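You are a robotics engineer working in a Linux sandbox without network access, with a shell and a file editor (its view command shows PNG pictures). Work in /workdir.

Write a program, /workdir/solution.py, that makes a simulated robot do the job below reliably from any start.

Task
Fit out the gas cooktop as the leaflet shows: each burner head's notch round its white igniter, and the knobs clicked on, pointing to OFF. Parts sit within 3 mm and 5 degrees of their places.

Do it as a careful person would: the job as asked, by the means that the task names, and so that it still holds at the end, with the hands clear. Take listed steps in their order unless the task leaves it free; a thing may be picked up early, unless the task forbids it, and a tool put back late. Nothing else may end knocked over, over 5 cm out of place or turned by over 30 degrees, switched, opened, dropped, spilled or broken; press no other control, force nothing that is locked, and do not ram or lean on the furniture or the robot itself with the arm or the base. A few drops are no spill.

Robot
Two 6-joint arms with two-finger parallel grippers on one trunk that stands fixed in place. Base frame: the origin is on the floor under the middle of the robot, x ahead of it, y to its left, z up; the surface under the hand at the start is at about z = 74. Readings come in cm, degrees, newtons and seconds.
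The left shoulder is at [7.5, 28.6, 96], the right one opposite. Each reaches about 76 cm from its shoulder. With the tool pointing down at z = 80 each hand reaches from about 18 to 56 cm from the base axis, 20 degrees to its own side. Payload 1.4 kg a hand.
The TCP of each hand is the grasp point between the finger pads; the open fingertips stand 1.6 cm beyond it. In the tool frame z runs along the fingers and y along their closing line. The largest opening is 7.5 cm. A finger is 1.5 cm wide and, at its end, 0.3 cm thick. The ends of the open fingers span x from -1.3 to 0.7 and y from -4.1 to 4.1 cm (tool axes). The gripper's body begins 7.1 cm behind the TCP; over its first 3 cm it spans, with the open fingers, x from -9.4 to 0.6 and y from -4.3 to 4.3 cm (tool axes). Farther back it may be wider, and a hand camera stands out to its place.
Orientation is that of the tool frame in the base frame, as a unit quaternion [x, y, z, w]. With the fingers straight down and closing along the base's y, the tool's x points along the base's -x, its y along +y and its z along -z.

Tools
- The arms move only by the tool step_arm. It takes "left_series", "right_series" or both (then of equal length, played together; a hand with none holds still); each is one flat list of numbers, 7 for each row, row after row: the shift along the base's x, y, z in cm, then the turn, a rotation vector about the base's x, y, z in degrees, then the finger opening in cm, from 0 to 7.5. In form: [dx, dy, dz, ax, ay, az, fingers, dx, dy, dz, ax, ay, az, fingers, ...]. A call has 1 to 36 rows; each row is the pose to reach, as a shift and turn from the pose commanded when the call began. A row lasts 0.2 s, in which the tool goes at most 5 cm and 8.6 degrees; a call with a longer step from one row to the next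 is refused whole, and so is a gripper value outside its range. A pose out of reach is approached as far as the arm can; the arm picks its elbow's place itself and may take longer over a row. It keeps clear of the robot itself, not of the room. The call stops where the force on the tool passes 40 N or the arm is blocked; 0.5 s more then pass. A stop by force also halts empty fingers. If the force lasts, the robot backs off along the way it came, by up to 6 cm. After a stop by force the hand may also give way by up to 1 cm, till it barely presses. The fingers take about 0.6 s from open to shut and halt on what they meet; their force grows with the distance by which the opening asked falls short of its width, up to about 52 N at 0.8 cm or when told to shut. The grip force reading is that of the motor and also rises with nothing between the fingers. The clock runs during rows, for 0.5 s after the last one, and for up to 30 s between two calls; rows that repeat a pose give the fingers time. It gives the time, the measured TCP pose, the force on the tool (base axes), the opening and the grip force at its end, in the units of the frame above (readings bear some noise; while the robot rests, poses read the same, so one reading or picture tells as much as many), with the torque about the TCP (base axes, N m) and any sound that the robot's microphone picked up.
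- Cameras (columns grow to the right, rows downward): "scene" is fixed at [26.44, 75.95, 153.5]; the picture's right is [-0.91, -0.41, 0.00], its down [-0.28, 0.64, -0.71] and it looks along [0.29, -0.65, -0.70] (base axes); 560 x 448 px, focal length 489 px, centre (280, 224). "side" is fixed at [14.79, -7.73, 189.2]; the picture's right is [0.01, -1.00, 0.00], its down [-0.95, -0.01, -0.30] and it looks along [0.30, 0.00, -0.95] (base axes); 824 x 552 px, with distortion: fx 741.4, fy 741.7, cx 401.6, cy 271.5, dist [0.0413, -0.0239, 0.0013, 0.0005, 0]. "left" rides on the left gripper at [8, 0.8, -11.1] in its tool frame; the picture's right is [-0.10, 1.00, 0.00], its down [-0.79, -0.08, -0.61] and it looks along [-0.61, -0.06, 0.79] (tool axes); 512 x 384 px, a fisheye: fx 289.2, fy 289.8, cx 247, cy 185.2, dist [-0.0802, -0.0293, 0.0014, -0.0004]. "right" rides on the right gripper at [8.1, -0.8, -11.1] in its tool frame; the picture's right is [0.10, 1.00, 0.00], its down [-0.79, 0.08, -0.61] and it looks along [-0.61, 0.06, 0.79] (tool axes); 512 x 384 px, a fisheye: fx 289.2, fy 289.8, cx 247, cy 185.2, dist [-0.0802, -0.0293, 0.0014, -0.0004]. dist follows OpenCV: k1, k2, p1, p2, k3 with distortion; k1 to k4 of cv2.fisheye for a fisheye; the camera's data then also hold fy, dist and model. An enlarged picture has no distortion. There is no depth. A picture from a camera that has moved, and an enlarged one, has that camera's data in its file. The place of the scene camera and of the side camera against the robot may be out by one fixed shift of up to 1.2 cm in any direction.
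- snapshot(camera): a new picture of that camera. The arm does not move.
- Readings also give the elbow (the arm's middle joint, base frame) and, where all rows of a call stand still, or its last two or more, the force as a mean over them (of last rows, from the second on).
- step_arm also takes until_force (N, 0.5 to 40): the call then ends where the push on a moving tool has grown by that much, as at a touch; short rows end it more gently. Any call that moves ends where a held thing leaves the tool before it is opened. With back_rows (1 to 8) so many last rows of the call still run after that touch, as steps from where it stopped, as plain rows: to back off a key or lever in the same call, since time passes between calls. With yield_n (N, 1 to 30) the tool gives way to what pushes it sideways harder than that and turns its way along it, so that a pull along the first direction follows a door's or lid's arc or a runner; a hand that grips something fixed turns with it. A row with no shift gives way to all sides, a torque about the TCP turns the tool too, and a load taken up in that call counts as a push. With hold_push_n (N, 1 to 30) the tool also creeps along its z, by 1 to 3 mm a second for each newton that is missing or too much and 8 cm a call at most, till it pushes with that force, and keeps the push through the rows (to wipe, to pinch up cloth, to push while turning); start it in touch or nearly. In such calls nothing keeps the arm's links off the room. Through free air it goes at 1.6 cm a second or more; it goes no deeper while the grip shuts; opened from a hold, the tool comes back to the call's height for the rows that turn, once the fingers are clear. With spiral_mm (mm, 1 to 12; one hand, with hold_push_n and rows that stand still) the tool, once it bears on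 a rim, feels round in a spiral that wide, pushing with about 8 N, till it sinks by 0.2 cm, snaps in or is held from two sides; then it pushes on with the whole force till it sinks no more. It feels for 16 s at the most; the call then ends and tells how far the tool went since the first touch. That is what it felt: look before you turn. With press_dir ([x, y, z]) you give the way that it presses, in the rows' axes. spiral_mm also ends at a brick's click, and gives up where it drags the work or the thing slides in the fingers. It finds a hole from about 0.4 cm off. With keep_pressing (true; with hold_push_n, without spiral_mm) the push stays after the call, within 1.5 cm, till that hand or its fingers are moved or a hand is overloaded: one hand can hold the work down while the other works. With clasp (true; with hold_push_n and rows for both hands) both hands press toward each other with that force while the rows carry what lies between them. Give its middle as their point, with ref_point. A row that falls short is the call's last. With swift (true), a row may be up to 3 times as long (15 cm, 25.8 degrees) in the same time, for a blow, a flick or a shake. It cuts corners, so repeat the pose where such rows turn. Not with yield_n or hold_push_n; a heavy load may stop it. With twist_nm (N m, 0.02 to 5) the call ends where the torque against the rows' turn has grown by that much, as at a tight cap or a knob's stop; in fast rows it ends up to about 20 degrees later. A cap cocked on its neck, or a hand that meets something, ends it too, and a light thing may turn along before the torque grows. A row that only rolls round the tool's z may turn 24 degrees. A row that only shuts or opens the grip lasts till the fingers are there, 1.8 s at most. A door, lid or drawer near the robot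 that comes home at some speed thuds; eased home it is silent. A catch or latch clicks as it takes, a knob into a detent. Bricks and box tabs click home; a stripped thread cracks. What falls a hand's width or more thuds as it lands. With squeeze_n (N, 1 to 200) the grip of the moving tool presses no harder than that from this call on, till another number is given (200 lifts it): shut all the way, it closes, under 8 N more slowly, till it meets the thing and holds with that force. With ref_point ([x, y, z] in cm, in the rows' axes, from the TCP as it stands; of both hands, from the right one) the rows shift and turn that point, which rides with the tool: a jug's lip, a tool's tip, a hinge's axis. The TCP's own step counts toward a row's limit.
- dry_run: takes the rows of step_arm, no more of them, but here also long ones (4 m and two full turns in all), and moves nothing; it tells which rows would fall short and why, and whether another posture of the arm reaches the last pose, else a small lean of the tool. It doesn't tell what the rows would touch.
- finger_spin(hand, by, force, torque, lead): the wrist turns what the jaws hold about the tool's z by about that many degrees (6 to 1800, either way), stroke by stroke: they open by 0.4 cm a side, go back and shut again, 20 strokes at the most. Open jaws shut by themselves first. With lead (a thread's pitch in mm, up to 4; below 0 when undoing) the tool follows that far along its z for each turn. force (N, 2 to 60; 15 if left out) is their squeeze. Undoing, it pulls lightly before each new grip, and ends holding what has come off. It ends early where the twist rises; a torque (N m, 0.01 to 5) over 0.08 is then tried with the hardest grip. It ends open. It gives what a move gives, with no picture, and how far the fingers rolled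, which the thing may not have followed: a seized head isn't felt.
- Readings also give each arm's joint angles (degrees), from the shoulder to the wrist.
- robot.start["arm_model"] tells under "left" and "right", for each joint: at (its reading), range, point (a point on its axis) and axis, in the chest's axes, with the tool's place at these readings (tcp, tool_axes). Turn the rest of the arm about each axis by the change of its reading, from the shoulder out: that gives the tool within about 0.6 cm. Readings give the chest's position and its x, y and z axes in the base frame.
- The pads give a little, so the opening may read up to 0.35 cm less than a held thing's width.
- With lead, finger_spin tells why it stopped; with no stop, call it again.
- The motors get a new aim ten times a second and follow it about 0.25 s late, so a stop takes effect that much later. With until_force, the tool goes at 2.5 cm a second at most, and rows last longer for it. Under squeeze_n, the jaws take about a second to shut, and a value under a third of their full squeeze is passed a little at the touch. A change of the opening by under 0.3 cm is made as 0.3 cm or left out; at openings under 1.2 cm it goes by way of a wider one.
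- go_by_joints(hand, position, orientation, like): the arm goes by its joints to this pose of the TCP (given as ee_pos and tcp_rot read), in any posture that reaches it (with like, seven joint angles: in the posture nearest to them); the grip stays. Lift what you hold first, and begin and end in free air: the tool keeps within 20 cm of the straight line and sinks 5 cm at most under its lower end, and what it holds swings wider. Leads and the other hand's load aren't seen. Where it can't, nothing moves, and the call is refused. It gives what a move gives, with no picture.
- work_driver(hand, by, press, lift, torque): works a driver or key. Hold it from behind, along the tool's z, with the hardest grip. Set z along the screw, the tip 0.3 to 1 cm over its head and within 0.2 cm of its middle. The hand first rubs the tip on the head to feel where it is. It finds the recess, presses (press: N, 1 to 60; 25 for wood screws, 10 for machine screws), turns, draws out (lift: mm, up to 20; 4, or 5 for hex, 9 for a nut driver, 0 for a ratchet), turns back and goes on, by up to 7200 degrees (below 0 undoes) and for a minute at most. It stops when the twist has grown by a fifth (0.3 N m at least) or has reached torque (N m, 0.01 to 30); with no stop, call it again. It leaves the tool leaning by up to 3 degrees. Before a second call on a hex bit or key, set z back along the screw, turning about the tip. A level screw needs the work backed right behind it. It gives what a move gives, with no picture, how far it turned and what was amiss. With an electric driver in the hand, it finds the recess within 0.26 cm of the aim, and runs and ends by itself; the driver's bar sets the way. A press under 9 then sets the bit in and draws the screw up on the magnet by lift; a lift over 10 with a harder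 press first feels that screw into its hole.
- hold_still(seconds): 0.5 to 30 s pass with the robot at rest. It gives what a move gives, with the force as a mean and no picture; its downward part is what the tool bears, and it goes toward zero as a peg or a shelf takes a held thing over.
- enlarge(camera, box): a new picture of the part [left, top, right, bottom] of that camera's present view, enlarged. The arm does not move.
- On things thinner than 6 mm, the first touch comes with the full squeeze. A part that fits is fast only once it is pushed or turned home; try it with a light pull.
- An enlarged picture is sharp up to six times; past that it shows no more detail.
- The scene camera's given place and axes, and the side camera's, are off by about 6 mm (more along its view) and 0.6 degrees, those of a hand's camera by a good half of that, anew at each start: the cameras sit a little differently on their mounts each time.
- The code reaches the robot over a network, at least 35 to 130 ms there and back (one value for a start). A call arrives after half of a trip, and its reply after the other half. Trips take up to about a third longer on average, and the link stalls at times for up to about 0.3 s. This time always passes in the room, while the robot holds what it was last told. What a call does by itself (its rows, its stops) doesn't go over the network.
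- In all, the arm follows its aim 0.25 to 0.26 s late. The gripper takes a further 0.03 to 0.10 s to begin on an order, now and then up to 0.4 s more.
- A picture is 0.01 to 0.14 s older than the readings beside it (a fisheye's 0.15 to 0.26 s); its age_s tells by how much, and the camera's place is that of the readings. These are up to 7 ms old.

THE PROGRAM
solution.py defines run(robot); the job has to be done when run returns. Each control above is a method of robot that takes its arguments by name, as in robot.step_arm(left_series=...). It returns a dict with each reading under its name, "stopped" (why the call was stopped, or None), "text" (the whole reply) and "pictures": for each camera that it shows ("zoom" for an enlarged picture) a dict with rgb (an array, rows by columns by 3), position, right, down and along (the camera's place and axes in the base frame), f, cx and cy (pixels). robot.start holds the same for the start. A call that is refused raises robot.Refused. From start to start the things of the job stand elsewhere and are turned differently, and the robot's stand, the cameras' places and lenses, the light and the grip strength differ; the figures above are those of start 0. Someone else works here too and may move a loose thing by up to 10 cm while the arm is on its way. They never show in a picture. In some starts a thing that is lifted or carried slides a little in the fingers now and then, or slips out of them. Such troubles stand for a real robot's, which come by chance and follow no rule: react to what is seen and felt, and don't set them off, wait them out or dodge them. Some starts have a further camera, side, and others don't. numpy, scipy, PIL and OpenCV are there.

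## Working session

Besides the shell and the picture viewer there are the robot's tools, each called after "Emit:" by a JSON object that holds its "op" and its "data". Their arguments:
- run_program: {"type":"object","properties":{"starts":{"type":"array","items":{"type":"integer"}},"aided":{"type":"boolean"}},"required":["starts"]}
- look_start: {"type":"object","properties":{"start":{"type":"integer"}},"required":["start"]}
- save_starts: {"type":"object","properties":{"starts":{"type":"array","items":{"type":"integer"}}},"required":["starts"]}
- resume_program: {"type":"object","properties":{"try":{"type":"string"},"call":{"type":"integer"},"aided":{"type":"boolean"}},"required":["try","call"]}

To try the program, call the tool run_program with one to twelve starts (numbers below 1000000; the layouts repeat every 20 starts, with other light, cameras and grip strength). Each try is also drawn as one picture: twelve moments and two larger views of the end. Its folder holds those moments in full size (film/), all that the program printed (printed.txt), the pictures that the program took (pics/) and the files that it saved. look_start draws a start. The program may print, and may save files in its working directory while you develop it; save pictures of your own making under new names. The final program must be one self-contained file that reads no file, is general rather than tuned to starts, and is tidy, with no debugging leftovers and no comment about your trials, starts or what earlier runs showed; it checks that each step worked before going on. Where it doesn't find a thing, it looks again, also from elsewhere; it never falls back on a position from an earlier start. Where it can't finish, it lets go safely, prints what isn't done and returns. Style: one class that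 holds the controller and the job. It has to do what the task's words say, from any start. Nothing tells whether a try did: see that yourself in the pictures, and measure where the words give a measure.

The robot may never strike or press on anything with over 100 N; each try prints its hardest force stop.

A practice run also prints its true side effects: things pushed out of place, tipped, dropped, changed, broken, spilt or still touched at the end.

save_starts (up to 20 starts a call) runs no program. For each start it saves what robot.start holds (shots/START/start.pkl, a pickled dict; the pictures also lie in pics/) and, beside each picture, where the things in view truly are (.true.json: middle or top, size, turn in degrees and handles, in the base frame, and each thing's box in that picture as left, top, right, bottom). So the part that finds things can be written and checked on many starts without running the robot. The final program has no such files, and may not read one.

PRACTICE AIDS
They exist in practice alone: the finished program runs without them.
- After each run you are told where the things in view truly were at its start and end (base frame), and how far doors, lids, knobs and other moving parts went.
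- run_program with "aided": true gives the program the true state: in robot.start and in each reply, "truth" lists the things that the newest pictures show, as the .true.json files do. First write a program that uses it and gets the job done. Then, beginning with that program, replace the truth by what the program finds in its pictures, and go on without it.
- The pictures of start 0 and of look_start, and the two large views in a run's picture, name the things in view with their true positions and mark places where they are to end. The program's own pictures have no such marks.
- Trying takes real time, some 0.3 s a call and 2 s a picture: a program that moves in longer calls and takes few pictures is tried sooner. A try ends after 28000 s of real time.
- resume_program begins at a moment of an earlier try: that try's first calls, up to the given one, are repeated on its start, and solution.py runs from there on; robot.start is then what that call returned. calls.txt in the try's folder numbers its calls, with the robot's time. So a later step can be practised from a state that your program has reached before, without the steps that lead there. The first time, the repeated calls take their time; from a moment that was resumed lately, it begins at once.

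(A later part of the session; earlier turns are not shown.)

```bash
cd /workdir && wc -l src/*.py && cat src/g_job.py | sed -n 1,520p
```

```text
   15 src/a_head.py
   76 src/b_geom.py
  147 src/c_shape.py
  303 src/d_vision.py
  126 src/e_models.py
  228 src/f_kin.py
  964 src/g_job.py
 1859 total


# ---------------------------------------------------------------------------------------------
# The robot and its job
# ---------------------------------------------------------------------------------------------

# Doubts: the errors to expect along (cm) and about (degrees) a shape's axes.
ROUGH = np.array([1.0, 1.0, 1.0, 3.0, 3.0, 3.0])
FINE = np.array([0.3, 0.3, 0.3, 1.5, 1.5, 1.5])
CLOSE = np.array([0.25, 0.25, 0.25, 0.3, 0.3, 0.3])
IN_GRIP = np.array([0.25, 0.25, 0.25, 5.0, 5.0, 3.0])
FALLEN = np.array([1.2, 1.2, 1.2, 8.0, 8.0, 8.0])
ON_TABLE = np.array([0.4, 0.4, 0.1, 1.0, 1.0, 2.0])

TILES = [(x, y, TABLE) for x in (32, 54, 76) for y in range(-55, 56, 22)]
FREE_SPOTS = [(x, y, TABLE) for x in range(28, 57, 4) for y in range(-42, 43, 6)]
TABLE_BLOCK = np.array([(0, 0, 200, 200, 0, TABLE, 0)], float)
TRAVEL_ROOM = 2.5
TRUSTED = 8.0


class CooktopJob:
    """Drives the two arms, one at a time, and fits out the cooktop.

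    Steps raise RuntimeError when they find that they did not work; `fill` then recovers and
    plans afresh from what the cameras show.
    """

    def __init__(self, robot):
        self.robot = robot
        self.reading = robot.start
        self.lenses = robot.start["pictures"]
        self.room_cameras = [name for name in ("side", "scene") if name in self.lenses]
        self.mounts = {hand: inverse(self.read_pose(hand)) @ camera_frame(self.lenses[hand])
                       for hand in SIDES}
        self.camera_fixes = {name: np.eye(4) for name in self.lenses}
        self.registered = set()
        self.arm_error = {hand: np.eye(4) for hand in SIDES}
        self.known_errors = {hand: [] for hand in SIDES}
        self.opening = {hand: WIDEST for hand in SIDES}
        self.parked = set()
        self.held = None
        self.sounds = []

        self.cooktop, self.leaflet, self.strip = map(self.new_thing, (COOKTOP, LEAFLET, STRIP))
        self.seats = []
        for kinds, height, depth in ((HEADS, 0.07, 1.0), (RINGS, 2.07, 0.5), (CAPS, 2.77, 0.6),
                                     (dict.fromkeys(BURNERS, GRATE), 0.0, 0.36)):
            for size, (y, _) in BURNERS.items():
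                below = self.seats[-2] if len(self.seats) >= 2 else None
                self.add_seat(kinds[size], f"the {size} burner", (0, y, height), depth, below)
        for size, (x, y) in zip(BURNERS, STEMS):
            self.add_seat(KNOB, f"the {size} burner's stem", (x, y, 0.1), 1.3, None)
        self.parts = [self.new_thing(seat.kind) for seat in self.seats]

    @staticmethod
    def new_thing(kind):
        """`trust` is the evidence for a thing's turn; `lost` and `fallen` say how to seek it."""
        return SimpleNamespace(kind=kind, pose=None, trust=0.0, seat=None, lost=False, fallen=False,
                               set_downs=0, failed_grasps=[])

    def add_seat(self, kind, place, position, depth, below):
        """A part engages with its seat over the last `depth` cm, and needs the seat `below` filled."""
        self.seats.append(SimpleNamespace(kind=kind, place=place, offset=pose(position),
                                          depth=depth, below=below))

    # ----- Moving ---------------------------------------------------------------------------

    def read_pose(self, hand):
        rotation = Rotation.from_quat(self.reading[hand + "_tcp_rot"]).as_matrix()
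        return pose(self.reading[hand + "_ee_pos"], rotation)

    def tool(self, hand):
        """Where the tool truly is: its reading, corrected by what the camera last measured."""
        read, error = self.read_pose(hand), self.arm_error[hand]
        return pose(read[:3, 3] + error[:3, 3], error[:3, :3] @ read[:3, :3])

    @staticmethod
    def as_read(frames, error):
        """What an arm with this error reads when its tool is truly in the given poses."""
        result = np.array(frames)
        result[..., :3, 3] -= error[:3, 3]
        result[..., :3, :3] = error[:3, :3].T @ result[..., :3, :3]
        return result

    def error_near(self, hand, frame):
        known = self.known_errors[hand] or [(frame, np.eye(4))]
        return min(known, key=lambda entry: pose_distance(entry[0], frame))[1]

    def correct_arm(self, hand, seen, actual):
        """Take note that the hand's camera saw at `seen` what actually is at `actual`."""
        tool, read = actual @ inverse(seen) @ self.tool(hand), self.read_pose(hand)
        error = pose(tool[:3, 3] - read[:3, 3], tool[:3, :3] @ read[:3, :3].T)
        others = [entry for entry in self.known_errors[hand] if pose_distance(entry[0], tool) > 10]
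        self.arm_error[hand], self.known_errors[hand] = error, others + [(tool, error)]

    def play(self, hand, frames, **options):
        """Run through poses, given as the arm reads them, and come to rest on the last.

        An arm that is nearly stretched takes longer to settle.
        """
        self.parked.discard(hand)
        origin = self.read_pose(hand)
        for first in range(0, len(frames), 24):
            batch = frames[first:first + 24]
            pause = batch[-1:] * (1 if joint_room(hand, batch[-1]) > 12 else 4)
            rows = [[*(frame[:3, 3] - origin[:3, 3]), *turn_of(frame[:3, :3] @ origin[:3, :3].T),
                     self.opening[hand]] for frame in batch + pause]
            self.reading = self.robot.step_arm(**{hand + "_series": np.ravel(rows).tolist()},
                                               **options)
            self.sounds.append(str(self.reading.get("heard")))
            if self.reading["stopped"]:
                raise RuntimeError(f"the {hand} arm was stopped: {self.reading['stopped']}")
            origin = batch[-1]

    def go(self, hand, goal, **options):
        target = self.as_read(goal, self.arm_error[hand])
        self.play(hand, line_between(self.read_pose(hand), target), **options)

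    def nudge(self, hand, shift, **options):
        self.go(hand, shifted(self.tool(hand), shift), **options)

    def come_down(self, hand, goal):
        """Come down on a nearby pose after a small detour that is the same each time.

        The joints' friction and play then repeat, so that small corrections take full effect.
        """
        target = self.as_read(goal, self.arm_error[hand])
        inward = (shoulder(hand) - target[:3, 3]) * [1, 1, 0]
        inward /= norm(inward)
        above = shifted(target, 1.2 * UP)
        aside = pose(above[:3, 3] + 0.7 * inward + 0.7 * np.cross(UP, inward),
                     turn(-2 * UP) @ above[:3, :3])
        self.play(hand, [*line_between(self.read_pose(hand), aside), aside, above, above,
                         blend(above, target, 0.6), target])

    def set_opening(self, hand, opening):
        if opening != self.opening[hand]:
            self.opening[hand] = opening
            self.play(hand, [self.read_pose(hand)])

    def obstacles(self, leave_out=()):
        things = [self.cooktop, self.leaflet, self.strip, *self.parts]
        blocks = [blocks_of(thing) for thing in things
                  if thing.pose is not None and all(thing is not other for other in leave_out)]
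        return np.vstack([CHASSIS, *blocks, TABLE_BLOCK])

    def route(self, hand, goal, error):
        """The lowest short way to above a pose: a level swing, drawn in at its ends if need be.

        Gives the poses of the swing and the height above the goal at which the tool is still clear.
        """
        start, blocks = self.tool(hand), self.obstacles([self.held])
        body = np.vstack([finger_points(self.reading[hand + "_gripper_width"]), bulk_points()])
        if self.held:
            body = np.vstack([body, apply(inverse(self.held.grasp), outline_points(self.held.kind))])
        best = None
        for pulls in itertools.product((0, 9, 18), repeat=2):
            inward = [(shoulder(hand) - end[:3, 3]) * [1, 1, 0] for end in (start, goal)]
            stops = [start, *(shifted(end, way * pull / norm(way))
                              for end, way, pull in zip((start, goal), inward, pulls) if pull), goal]
            frames = np.array([start] + [frame for a, b in zip(stops, stops[1:])
                                         for frame in arc_between(hand, a, b)])
            beside, above = gaps(spread_over(frames, body), blocks)
            lift = np.where(beside < 2.0, TRAVEL_ROOM - above, -np.inf).max((1, 2))
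            floor = frames[:, 2, 3] + lift
            frames[:, 2, 3] = np.maximum(frames[:, 2, 3], floor.max())
            room = joint_room(hand, self.as_read(frames[1:], error)).min()
            cost = floor.max() + 0.3 * len(frames) + 3 * max(0, 2 - room)
            if best is None or cost < best[0]:
                best = cost, list(frames), max(lift[-1], 0)
        return best[1:]

    def travel(self, hand, goal):
        """Go to a pose, or to as low above it as is safe without looking."""
        error = self.error_near(hand, goal)
        frames, hover = self.route(hand, goal, error)
        for _ in range(3):
            if frames[0][2, 3] > self.tool(hand)[2, 3] + 0.5:
                self.go(hand, frames[0])
        errors = [self.arm_error[hand], error]
        self.play(hand, [blend(*(self.as_read(frame, each) for each in errors), index / (len(frames) - 1))
                         for index, frame in enumerate(frames)][1:])
        self.arm_error[hand] = error
        for _ in range(2):
            if pose_distance(self.tool(hand), shifted(goal, UP * hover)) > 0.9:
                self.go(hand, shifted(goal, UP * hover))
        if pose_distance(self.tool(hand), shifted(goal, UP * hover)) > 2.5:
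            raise RuntimeError(f"the {hand} arm does not get there")

    def park(self, *hands):
        for hand in hands:
            if hand not in self.parked:
                self.travel(hand, tool_pose((14, 58 * SIDES[hand], 97), 70 * SIDES[hand], 0))
                self.parked.add(hand)

    def take_turn(self, hand):
        """Make room for one arm to work."""
        self.park("left" if hand == "right" else "right")

    # ----- Looking --------------------------------------------------------------------------

    def camera_correction(self, camera):
        """The motion that takes a camera's reported frame to its true one."""
        if camera in SIDES:
            return self.tool(camera) @ self.camera_fixes[camera] @ inverse(self.read_pose(camera))
        return self.camera_fixes[camera]

    def camera_pose(self, camera):
        reported = (self.read_pose(camera) @ self.mounts[camera] if camera in SIDES
                    else camera_frame(self.lenses[camera]))
        return self.camera_correction(camera) @ reported

    def pixels_of(self, camera, points):
        return lens_pixels(self.lenses[camera], apply(inverse(self.camera_pose(camera)), points))

    def in_view(self, camera, point):
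        pixel = self.pixels_of(camera, [point])[0]
        return bool(np.all((pixel > 0) & (pixel < self.lenses[camera]["rgb"].shape[1::-1])))

    def photograph(self, camera, points=None, subject=None):
        """An enlarged view of some points, or else of all that lies round a hand's fingers.

        Whatever may hide the subject is noted in the view.
        """
        lens = self.lenses[camera]
        size = np.array(lens["rgb"].shape[1::-1])
        if points is None:
            middle, half = np.array([lens["cx"], lens["cy"] - 30]), np.array([150, 150])
        else:
            pixels = np.clip(self.pixels_of(camera, points), 0, size)
            middle = (pixels.min(0) + pixels.max(0)) / 2
            half = np.ptp(pixels, axis=0) / 2
            half = np.minimum(np.maximum(half.max() if camera in SIDES else half, size / 12),
                              size.min() / 2 if camera in SIDES else size / 2)
        middle = np.clip(middle, half, size - half)
        box = np.r_[middle - half, middle + half].tolist()
        picture = self.robot.enlarge(camera=camera, box=box)["pictures"]["zoom"]
        frame = self.camera_correction(camera) @ camera_frame(picture)
        return make_view(picture, frame, self.screens(camera, subject))

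    def screens(self, camera, subject):
        """The shapes that may come between a camera and its subject."""
        screens = []
        if camera in SIDES:
            gripper = gripper_shape(self.reading[camera + "_gripper_width"])[1]
            screens.append((gripper, self.tool(camera)))
        if self.cooktop.pose is not None and subject is not self.cooktop:
            screens.append((COOKTOP_BODY, self.cooktop.pose))
        for part in self.parts:
            if part is self.held and part is not subject:
                screens.append((part.kind.shape, self.held_pose()))
            elif part is not subject and part.pose is not None and self.over_cooktop(part.pose):
                screens.append((part.kind.shape, part.pose))
        return screens

    def over_cooktop(self, frame):
        return gaps(frame[:3, 3], blocks_of(self.cooktop)[:1])[0].min() == 0

    def held_pose(self):
        return self.tool(self.held.hand) @ inverse(self.held.grasp)

    def calibrate_camera(self, hand):
        """Measure where a hand's camera sits by its view of the fingers against the table."""
        for heading in (0, 25, -25):
            self.travel(hand, tool_pose((26, 36 * SIDES[hand], 91), heading * SIDES[hand], 0))
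            fingers = gripper_shape(self.reading[hand + "_gripper_width"])[0]
            tool = self.tool(hand)
            view = self.photograph(hand, apply(tool, box_corners((-1, -5, -1.5), (1, 5, 3))))
            view.screens = []
            fit = find(view, fingers, tool, [0.4, 0.4, 0.4, 0.3, 0.3, 0.3])
            if fit.score > 0.55:
                self.camera_fixes[hand] = inverse(fit.pose) @ tool
                return

    def register(self, camera):
        """Find the cooktop from afar, and correct the camera's place by it."""
        centre = (58, 0, TABLE + PLATE)
        shape = COOKTOP_OUTLINE.shape
        guess = self.cooktop.pose
        if guess is None:
            plan = plan_view(self.photograph(camera, square(centre, 40)), centre, 42, 7)
            leads = [lead for yaw in range(-24, 25, 4)
                     for lead in scan(plan, shape, level_pose(centre, yaw), 22, 1)]
            if not leads:
                return False
            guess = max(leads, key=lambda lead: lead[0])[1]
        view = self.photograph(camera, around(shape, guess, 4), self.cooktop)
        doubt = [1.8, 1.8, 1.8, *([3, 3, 3] if camera in SIDES else [0.7, 0.7, 1.5])]
        fit = find(view, shape, guess, doubt, 120 if camera in SIDES else 40)
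        if fit.score < 0.45:
            return False
        if self.cooktop.pose is None:
            self.cooktop.pose = level_pose((*fit.pose[:2, 3], TABLE + PLATE), yaw_of(fit.pose))
        if camera in SIDES:
            self.correct_arm(camera, fit.pose, self.cooktop.pose)
        else:
            self.camera_fixes[camera] = (self.cooktop.pose @ inverse(fit.pose)
                                         @ self.camera_fixes[camera])
        self.registered.add(camera)
        return True

    def locate_leaflet(self, camera):
        guess = self.cooktop.pose @ pose((13, 0, -PLATE))
        view = self.photograph(camera, around(LEAFLET.shape, guess, 5))
        fit = find(view, LEAFLET.shape, guess, [2.5, 2, 0.1, 0.3, 0.5, 5], 80)
        if fit.score > 0.45 and fit.count > 100:
            self.leaflet.pose = fit.pose

    @staticmethod
    def fit_part(view, kind, guess, doubt, tries, trust=0.0):
        """Fit a part. A notch or pointer is sought all round it, and weighed against earlier looks."""
        doubt = doubt * [1, 1, 1, 1, 1, 1 if kind.yaws else 0.001]
        fit = find(view, kind.shape, guess, doubt, tries)
        fit.trust = trust if kind.yaws == [0] else np.inf
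        if kind.yaws == [0] and fit.score > 0.3:
            frame, evidence = best_yaw(view, kind.shape, fit.pose)
            change = yaw_of(inverse(guess) @ frame)
            agrees = abs(change) < 15
            if evidence > (3 if agrees else np.clip(trust, 3, TRUSTED)):
                prior = guess @ level_pose((0, 0, 0), change)
                fit = refine(view, kind.shape, frame, prior, doubt, (2.5, 1.5, 1.0))
                fit.trust = evidence + trust * agrees
        return fit

    def grounded(self, view, kind, frame, fallen):
        """Slide a fitted pose along the line of sight till the thing rests on table or plate."""
        if lean_of(frame) < 6 or not fallen:
            middle = apply(frame, kind.shape.middle)
            frame = level_pose(middle, yaw_of(frame)) @ pose(-kind.shape.middle)
        foot, middle = height_span(kind.shape, frame)[0], apply(frame, kind.shape.middle)
        ground = TABLE + PLATE * (fallen and self.over_cooktop(frame))
        if fallen and foot > ground + 1:
            return frame
        return shifted(frame, along_sight(view, middle, middle[2] + ground - foot) - middle)

    def examine(self, camera, thing, guess, fallen=False, trust=0.0):
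        """Look closely for a thing near a pose. Gives the fit, unless it is poor or another's."""
        kind = thing.kind
        view = self.photograph(camera, around(kind.shape, guess, 1.5), thing)
        doubt = FALLEN if fallen else ON_TABLE * ([1, 1, 6, 2, 2, 1] if camera in SIDES else 1)
        if fallen and self.over_cooktop(guess):
            middle = apply(guess, kind.shape.middle)
            guess = shifted(guess, along_sight(view, middle, middle[2] + PLATE + 1) - middle)
        fit = self.fit_part(view, kind, guess, doubt, 60 if fallen else 8, trust)
        if fit.score < 0.5:
            return None
        for rival in ROUND_KINDS if kind.is_round and not fallen else []:
            start = along_sight(view, apply(fit.pose, kind.shape.middle),
                                fit.pose[2, 3] + rival.shape.middle[2]) - rival.shape.middle
            if rival is not kind and merit(self.fit_part(view, rival, pose(start), doubt, 3)) > merit(fit):
                return None
        fit.pose, fit.fallen = self.grounded(view, kind, fit.pose, fallen), fallen
        return None if self.is_taken(thing, fit.pose) else fit

    def is_taken(self, thing, frame):
        """Tell whether another part is known to be in a place; a part may lie on a seated one."""
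        middle = apply(frame, thing.kind.shape.middle)
        return any(norm(middle - apply(other.pose, other.kind.shape.middle)) < 2
                   for other in self.parts if other is not thing and other.pose is not None
                   and not other.lost and (other.kind is thing.kind or not other.seat))

    def follow_leads(self, camera, plans, thing, fallen):
        """Examine the places where a thing is likeliest to stand, or to have fallen; give the fits."""
        shape, fits, tried = thing.kind.shape, [], []
        leads = [lead for centre, plan in plans for rotation in postures(thing.kind, fallen)
                 for lead in scan(plan, shape, resting(shape, centre, rotation), 12.5, 8)]
        barred = np.vstack([blocks_of(self.leaflet), blocks_of(self.cooktop)[:0 if fallen else 1]])
        for score, frame in sorted(leads, key=lambda lead: -lead[0]):
            middle = apply(frame, shape.middle)
            if gaps(middle, barred)[0].min() == 0 or self.is_taken(thing, frame) or any(
                    norm(middle - place) < 2 and axis @ frame[:3, 2] > 0.8 for place, axis in tried):
                continue
            tried.append((middle, frame[:3, 2]))
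            fits += filter(None, [self.examine(camera, thing, frame, fallen)])
            if (fits and not fallen) or score < 0.2 or len(tried) == 7:
                break
        return fits

    def survey(self, camera, centres, things):
        """Seek things in a camera's view of square tiles. Gives those that were not found."""
        plans = [(centre, plan_view(self.photograph(camera, square(centre, 19)), centre, 24, 10))
                 for centre in centres if self.in_view(camera, centre)]
        missing = []
        for thing in things:
            fits = self.follow_leads(camera, plans, thing, False)
            if thing.fallen and not any(fit.score > 0.75 and fit.trust > TRUSTED for fit in fits):
                fits += self.follow_leads(camera, plans, thing, True)
            if fits:
                best = max(fits, key=lambda fit: fit.score - 0.06 * fit.fallen)
                thing.pose, thing.trust = best.pose, best.trust
                thing.lost, thing.fallen = False, best.fallen
            else:
                missing.append(thing)
        return missing

    def lookout(self, hand, heading, tilt):
        """Raise a hand to where its camera overlooks the table."""
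        heading *= SIDES[hand]
        self.take_turn(hand)
        self.travel(hand, tool_pose(shoulder(hand) + turn(UP * heading) @ [32, 0, 8], heading, tilt))

    def search(self, things):
        """Seek things all over the table, with one camera after another."""
        self.park(*SIDES)
        for camera in self.room_cameras:
            if things and (camera in self.registered or self.register(camera)):
                things = self.survey(camera, TILES, things)
        for heading, tilt in ((-35, 40), (10, 40), (-40, 5), (15, 5)):
            for hand in SIDES:
                if any(thing is not self.strip for thing in things):
                    self.lookout(hand, heading, tilt)
                    self.register(hand)
                    things = self.survey(hand, TILES, things)

    def overseers(self):
        return [camera for camera in self.room_cameras if camera in self.registered]

    def unconfirmed(self, parts):
        """Those parts that no room camera sees where they are thought to be."""
        for camera in self.overseers():
            known = [part for part in parts if not part.lost]
            if known:
                view = self.photograph(camera, np.vstack([around(part.kind.shape, part.pose, 2)
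                                                          for part in known]))
            for part in known:
                view.screens = self.screens(camera, part)
                if refine(view, part.kind.shape, part.pose, part.pose, ON_TABLE).score > 0.45:
                    parts = [other for other in parts if other is not part]
        return parts

    def check_table(self):
        """Make sure that the loose parts still lie where they were, and seek those that do not."""
        doubtful = self.unconfirmed(self.loose_parts())
        if doubtful and self.parked != set(SIDES):
            self.park(*SIDES)
            doubtful = self.unconfirmed(doubtful)
        for part in doubtful:
            place = [(*part.pose[:2, 3], TABLE)]
            if all(self.survey(camera, place, [part]) for camera in self.overseers()) and part.lost:
                part.pose = None
        missing = [part for part in self.parts if part.pose is None]
        if missing:
            self.search(missing)
        for part, camera in itertools.product(self.loose_parts(), self.overseers()[::-1]):
            if part.trust < TRUSTED and not part.fallen:
                fit = self.examine(camera, part, part.pose, trust=part.trust)
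                if fit and fit.trust > part.trust:
                    part.pose, part.trust = fit.pose, fit.trust

    def check_seats(self):
        """With the hands clear, make sure that the topmost parts still sit in their seats."""
        self.park(*SIDES)
        covered = [seat.below for seat in self.seats if self.is_filled(seat) and seat.kind is not GRATE]
        topmost = [part for part in self.parts
                   if part.seat and all(part.seat is not seat for seat in covered)]
        for part in topmost if self.overseers() else ():
            if self.unconfirmed([part]):
                part.seat, part.lost, part.fallen = None, True, True

    def sight_cooktop(self, hand, doubt, view=None):
        """Measure the hand against the cooktop, in a new view or a given one; tell if that worked."""
        view = view or self.photograph(hand)
        view.screens = self.screens(hand, self.cooktop)
        fit = find(view, COOKTOP.shape, self.cooktop.pose, doubt, 100 if doubt is ROUGH else 8)
        if fit.score < 0.4 or fit.count < 50:
            return False
        self.correct_arm(hand, fit.pose, self.cooktop.pose)
        return True

    def behind_plate(self, hand, part):
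        """Tell whether the cooktop hides most of a part from a hand's camera."""
        back = inverse(self.cooktop.pose)
        return hidden(COOKTOP_BODY, apply(back @ part.pose, part.kind.shape.points),
                      apply(back, self.camera_pose(hand)[:3, 3])).mean() > 0.5

    def sight_part(self, hand, part, doubt, limit=1.0):
        """Measure the hand against a part at rest; tell if it is seen within `limit` of its place.

        A part on the cooktop is itself measured against the cooktop.
        """
        kind, before = part.kind, part.pose
        on_cooktop = self.over_cooktop(before)
        view = self.photograph(hand, around(kind.shape, before, 2.2 if on_cooktop
                                            else 0.3 + 2.5 * doubt[0]), part)
        fit = self.fit_part(view, kind, before, doubt, 100 if doubt[0] > 0.5 else 20, part.trust)
        if fit.score < 0.45 or (norm((fit.pose - before)[:2, 3]) > limit and not on_cooktop):
            return False
        part.pose, part.trust, in_tool = fit.pose, fit.trust, inverse(self.tool(hand)) @ fit.pose
        if on_cooktop and (self.sight_cooktop(hand, FINE, view) or self.sight_cooktop(hand, ROUGH)):
            part.pose = self.tool(hand) @ in_tool
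            return True
        if part.fallen:
            part.pose = shifted(fit.pose, apply(before - fit.pose, kind.shape.middle))
        else:
            part.pose = before @ level_pose((0, 0, 0), yaw_of(inverse(before) @ fit.pose))
        self.correct_arm(hand, fit.pose, part.pose)
        return True

    def sight_held(self, seat_pose=None):
        """Measure how the held part sits in the fingers. Gives the view that was used."""
        self.check_grip()
        part, guess, tool = self.held, self.held_pose(), self.tool(self.held.hand)
        tips = shifted(tool, 1.2 * tool[:3, 2])
        for scale, swings in ((1, [0]), (2.5, [0]), (2.5, [-90, -60, -30, 30, 60, 90])):
            points = around(part.kind.shape, guess, 0.8 * scale)
            if seat_pose is not None:
                points = np.vstack([points, around(part.kind.shape, seat_pose, 2.2)])
            view = self.photograph(part.hand, points, part)
            guesses = [tips @ pose(rotation=turn([0, angle, 0])) @ inverse(tips) @ guess
                       for angle in swings]
            fit = max((self.fit_part(view, part.kind, each, IN_GRIP * scale, int(25 * scale ** 2),
                                     part.trust) for each in guesses), key=lambda fit: fit.score)
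            if fit.score > (0.4 if scale > 1 and swings == [0] else 0.45):
                part.grasp, part.trust = inverse(fit.pose) @ tool, fit.trust
                return view
        raise RuntimeError(f"the {part.kind.name} is not seen in the fingers")

    def sight_both(self, goal):
        """Measure the held part and the cooktop in one view."""
```

```bash
cd /workdir && python3 dev/sm.py 018 | head -200
```

```text
018_start101 [584] END 1386s real, cpu 168s maxF [(30, '274'), (30, '487'), (31, '185')]
  picks 48:lLh 78:lLh 103:lsh 136:rsh 165:rLr 196:lLr 221:rsr 252:rLc 289:lLc 315:rsc 346:lgr 378:rgr 409:lkn 462:lkn 498:lkn 540:lkn
  low 33 47:Lhead.33 47:Lring.25 47:sring.39 47:Lcap.32 47:scap.49 47:knob.36 48:Lhead.27 48:Lring.24 48:sring.35 48:Lcap.26 48:scap.37 48:knob.30 289:Lhead.30 289:shead.16
  ! 433:set_down table does not take part's weight 
  ! 446:set_down table does not take part's weight 
018_start103 [503] END 1194s real, cpu 157s maxF [(29, '160'), (29, '174'), (34, '161')]
  picks 84:lLh 115:lsh 128:lsh 138:lsh 188:lsh 212:lLr 246:lsr 274:rLc 308:lLc 335:lsc 363:lgr 394:rgr 422:lkn 459:lkn
  low 98 46:sring.49 47:sring.34 48:sring.21 49:sring.22 50:sring.18 51:sring.15 52:Lhead.34 52:shead.26 52:Lring.31 52:sring.20 52:scap.34 52:knob.23 53:Lhead.29 53:shead.34
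  ! 122:approach shead is not where it was 
  ! 132:approach shead is not where it was 
  ! 162:sink left arm was stopped: stopped in row 2 (left hand): force
018_start104 [546] END 1240s real, cpu 153s maxF [(31, '129'), (36, '142'), (38, '145')]
  picks 46:lLh 78:lLh 82:lLh 106:lsh 163:rsh 191:rLr 218:rsr 244:rLc 272:rsc 353:rsc 373:rsc 402:lgr 432:rgr 465:lkn 500:lkn
  low 30 61:cooktop.00 122:cooktop.29 156:Lhead.27 156:Lring.29 156:sring.37 156:Lcap.25 156:scap.43 156:knob.26 159:shead.48 160:shead.46 161:shead.39 162:shead.45 163:shead.44 316:Lhead.30
  ! 80:approach Lhead is turned otherwise than it seemed 
  ! 130:sink left arm was stopped: stopped in row 2 (left hand): force
  ! 143:sink left arm was stopped: stopped in row 2 (left hand): force
  ! 146:sink left arm was stopped: stopped in row 2 (left hand): force
  ! 284:travel right arm was stopped: stopped in row 5 (right hand): h
  ! 365:travel right arm was stopped: stopped in row 4 (right hand): h
018_start105 [539] END 1303s real, cpu 168s maxF [(22, '64'), (27, '454'), (28, '254')]
  picks 46:lLh 71:lLh 101:rsh 131:rLr 168:lLr 197:rsr 235:rLc 262:lLc 292:rsc 322:lgr 355:rgr 386:lkn 427:lkn 485:rkn
  low 20 168:Lhead.43 168:shead.35 168:sring.33 168:scap.41 168:knob.33 235:Lhead.32 235:shead.18 235:Lring.31 235:sring.18 235:scap.26 235:knob.21 248:cooktop.46 443:cooktop.49 452:cooktop.49
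  ! 455:press_home left arm was stopped: stopped in row 2 (left hand): the
  ! 477:travel left arm does not get there 
018_start106 [500] END 1248s real, cpu 153s maxF [(16, '484'), (19, '399'), (19, '485')]
  picks 48:lLh 60:lLh 129:lLh 156:rsh 187:lLr 220:rsr 245:rLc 272:rsc 298:lgr 328:rgr 361:lkn 373:lkn 405:lkn 456:rkn
  low 40 47:Lhead.15 48:shead.31 48:Lring.35 48:sring.28 48:Lcap.35 48:scap.39 48:knob.27 59:Lhead.14 60:shead.28 60:Lring.30 60:sring.24 60:Lcap.33 60:scap.36 60:knob.26
  ! 55:pick Lhead is turned otherwise than it seemed 
  ! 105:insert Lhead does not go in 
  ! 368:approach knob is not where it was 
  ! 431:lower cooktop is not seen past held part 
018_start107 [385] END 985s real, cpu 113s maxF [(20, '369'), (21, '370'), (24, '334')]
  picks 46:lLh 76:rsh 99:lsh 130:lLr 158:rsr 186:rLc 217:rsc 245:lgr 275:rgr 304:lkn 342:lkn
  ! 93:pick fingers do not get round shead 
018_start108 [442] END 1198s real, cpu 164s maxF [(24, '387'), (26, '388'), (28, '427')]
  picks 49:lLh 78:lsh 106:rsh 114:rsh 141:rLr 167:rsr 194:rLc 224:rsc 250:lgr 263:lgr 290:rgr 319:lkn 358:lkn 395:lkn
  low 40 46:Lhead.25 46:shead.38 46:Lring.28 46:sring.40 46:Lcap.21 46:scap.35 47:Lhead.25 47:shead.35 47:Lring.28 47:sring.40 47:Lcap.21 47:scap.37 49:shead.39 49:Lring.45
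  ! 92:travel left arm was stopped: stopped in row 17 (left hand): he
  ! 111:approach shead is turned otherwise than it seemed 
  ! 258:approach grate is not where it was 
018_start110 [450] END 1154s real, cpu 145s maxF [(20, '68'), (21, '434'), (24, '435')]
  picks 49:lLh 75:lLh 100:lsh 134:rsh 161:lLr 190:rsr 218:rLc 246:rsc 276:lgr 311:rgr 339:lkn 373:lkn 408:rkn
  low 37 46:Lhead.20 46:shead.33 46:Lring.22 46:sring.34 46:Lcap.22 46:scap.35 47:Lhead.22 47:shead.34 47:Lring.24 47:sring.36 47:Lcap.24 47:scap.36 49:shead.31 49:Lring.43
  ! 117:travel left arm was stopped: stopped in row 3 (left hand): hel
018_start111 [466] END 1161s real, cpu 139s maxF [(20, '451'), (21, '405'), (23, '144')]
  picks 79:lLh 119:lsh 124:lsh 156:rsh 187:lLr 219:rsr 251:rLc 280:rsc 314:lgr 342:rgr 373:lkn 414:rkn
  low 76 46:sring.28 47:sring.17 48:sring.33 49:sring.30 50:sring.15 51:sring.22 52:Lhead.38 52:shead.16 52:Lring.30 52:sring.16 52:scap.25 52:knob.21 53:Lhead.27 53:shead.34
  ! 122:approach shead is turned otherwise than it seemed 
018_start112 [633] END 1563s real, cpu 232s maxF [(28, '413'), (29, '484'), (35, '414')]
  picks 47:lLh 55:lLh 91:lLh 97:lLh 128:lLh 137:lLh 163:lsh 202:rsh 239:lLr 251:lLr 274:rsr 301:rLc 327:rsc 356:lgr 387:rgr 426:rgr 452:lkn 492:rkn 546:lkn 589:lkn
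  low 99 46:Lhead.21 46:shead.30 46:Lring.21 46:sring.32 46:Lcap.20 46:scap.32 55:shead.30 55:Lring.37 55:sring.31 55:Lcap.46 55:scap.37 55:knob.31 70:cooktop.00 90:shead.29
  ! 51:approach Lhead is not where it was 
  ! 93:approach Lhead is turned otherwise than it seemed 
  ! 111:travel left arm was stopped: stopped in row 4 (left hand): hel
  ! 134:pick Lhead is turned otherwise than it seemed 
  ! 245:approach Lring is not where it was 
  ! 403:travel right arm was stopped: stopped in row 5 (right hand): h
  ! 415:sink right arm was stopped: stopped in row 2 (right hand): for
  ! 521:lower cooktop is not seen past held part 
  ! 534:set_down table does not take part's weight 
  ! 579:sight_held knob is not seen in fingers 
  ! 582:travel left arm was stopped: stopped in row 7 (left hand): hel
018_start113 [422] END 1064s real, cpu 114s maxF [(21, '368'), (21, '97'), (26, '210')]
  picks 46:lLh 72:lsh 110:lsh 134:lLr 161:rsr 189:rLc 221:lLc 249:lsc 276:lgr 307:rgr 339:lkn 375:lkn
  low 7 90:cooktop.20 110:Lhead.25 110:Lring.25 110:sring.35 110:Lcap.25 110:scap.40 110:knob.28
018_start116 [583] END 1359s real, cpu 162s maxF [(24, '288'), (25, '533'), (25, '568')]
  picks 46:lLh 86:lsh 112:lsh 120:lsh 147:rsh 225:rsh 296:rsh 321:rLr 352:rsr 380:rLc 409:rsc 439:lgr 471:rgr 502:lkn 540:lkn
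  low 17 86:Lhead.22 86:shead.31 86:Lring.20 86:sring.34 86:Lcap.22 86:scap.34 105:shead.35 107:shead.40 110:shead.27 111:shead.28 112:shead.49 225:Lhead.35 225:Lring.30 225:sring.42
  ! 97:travel left arm was stopped: stopped in row 4 (left hand): hel
  ! 115:approach shead is turned otherwise than it seemed 
  ! 207:insert shead does not go in 
  ! 277:insert shead does not go in 
```

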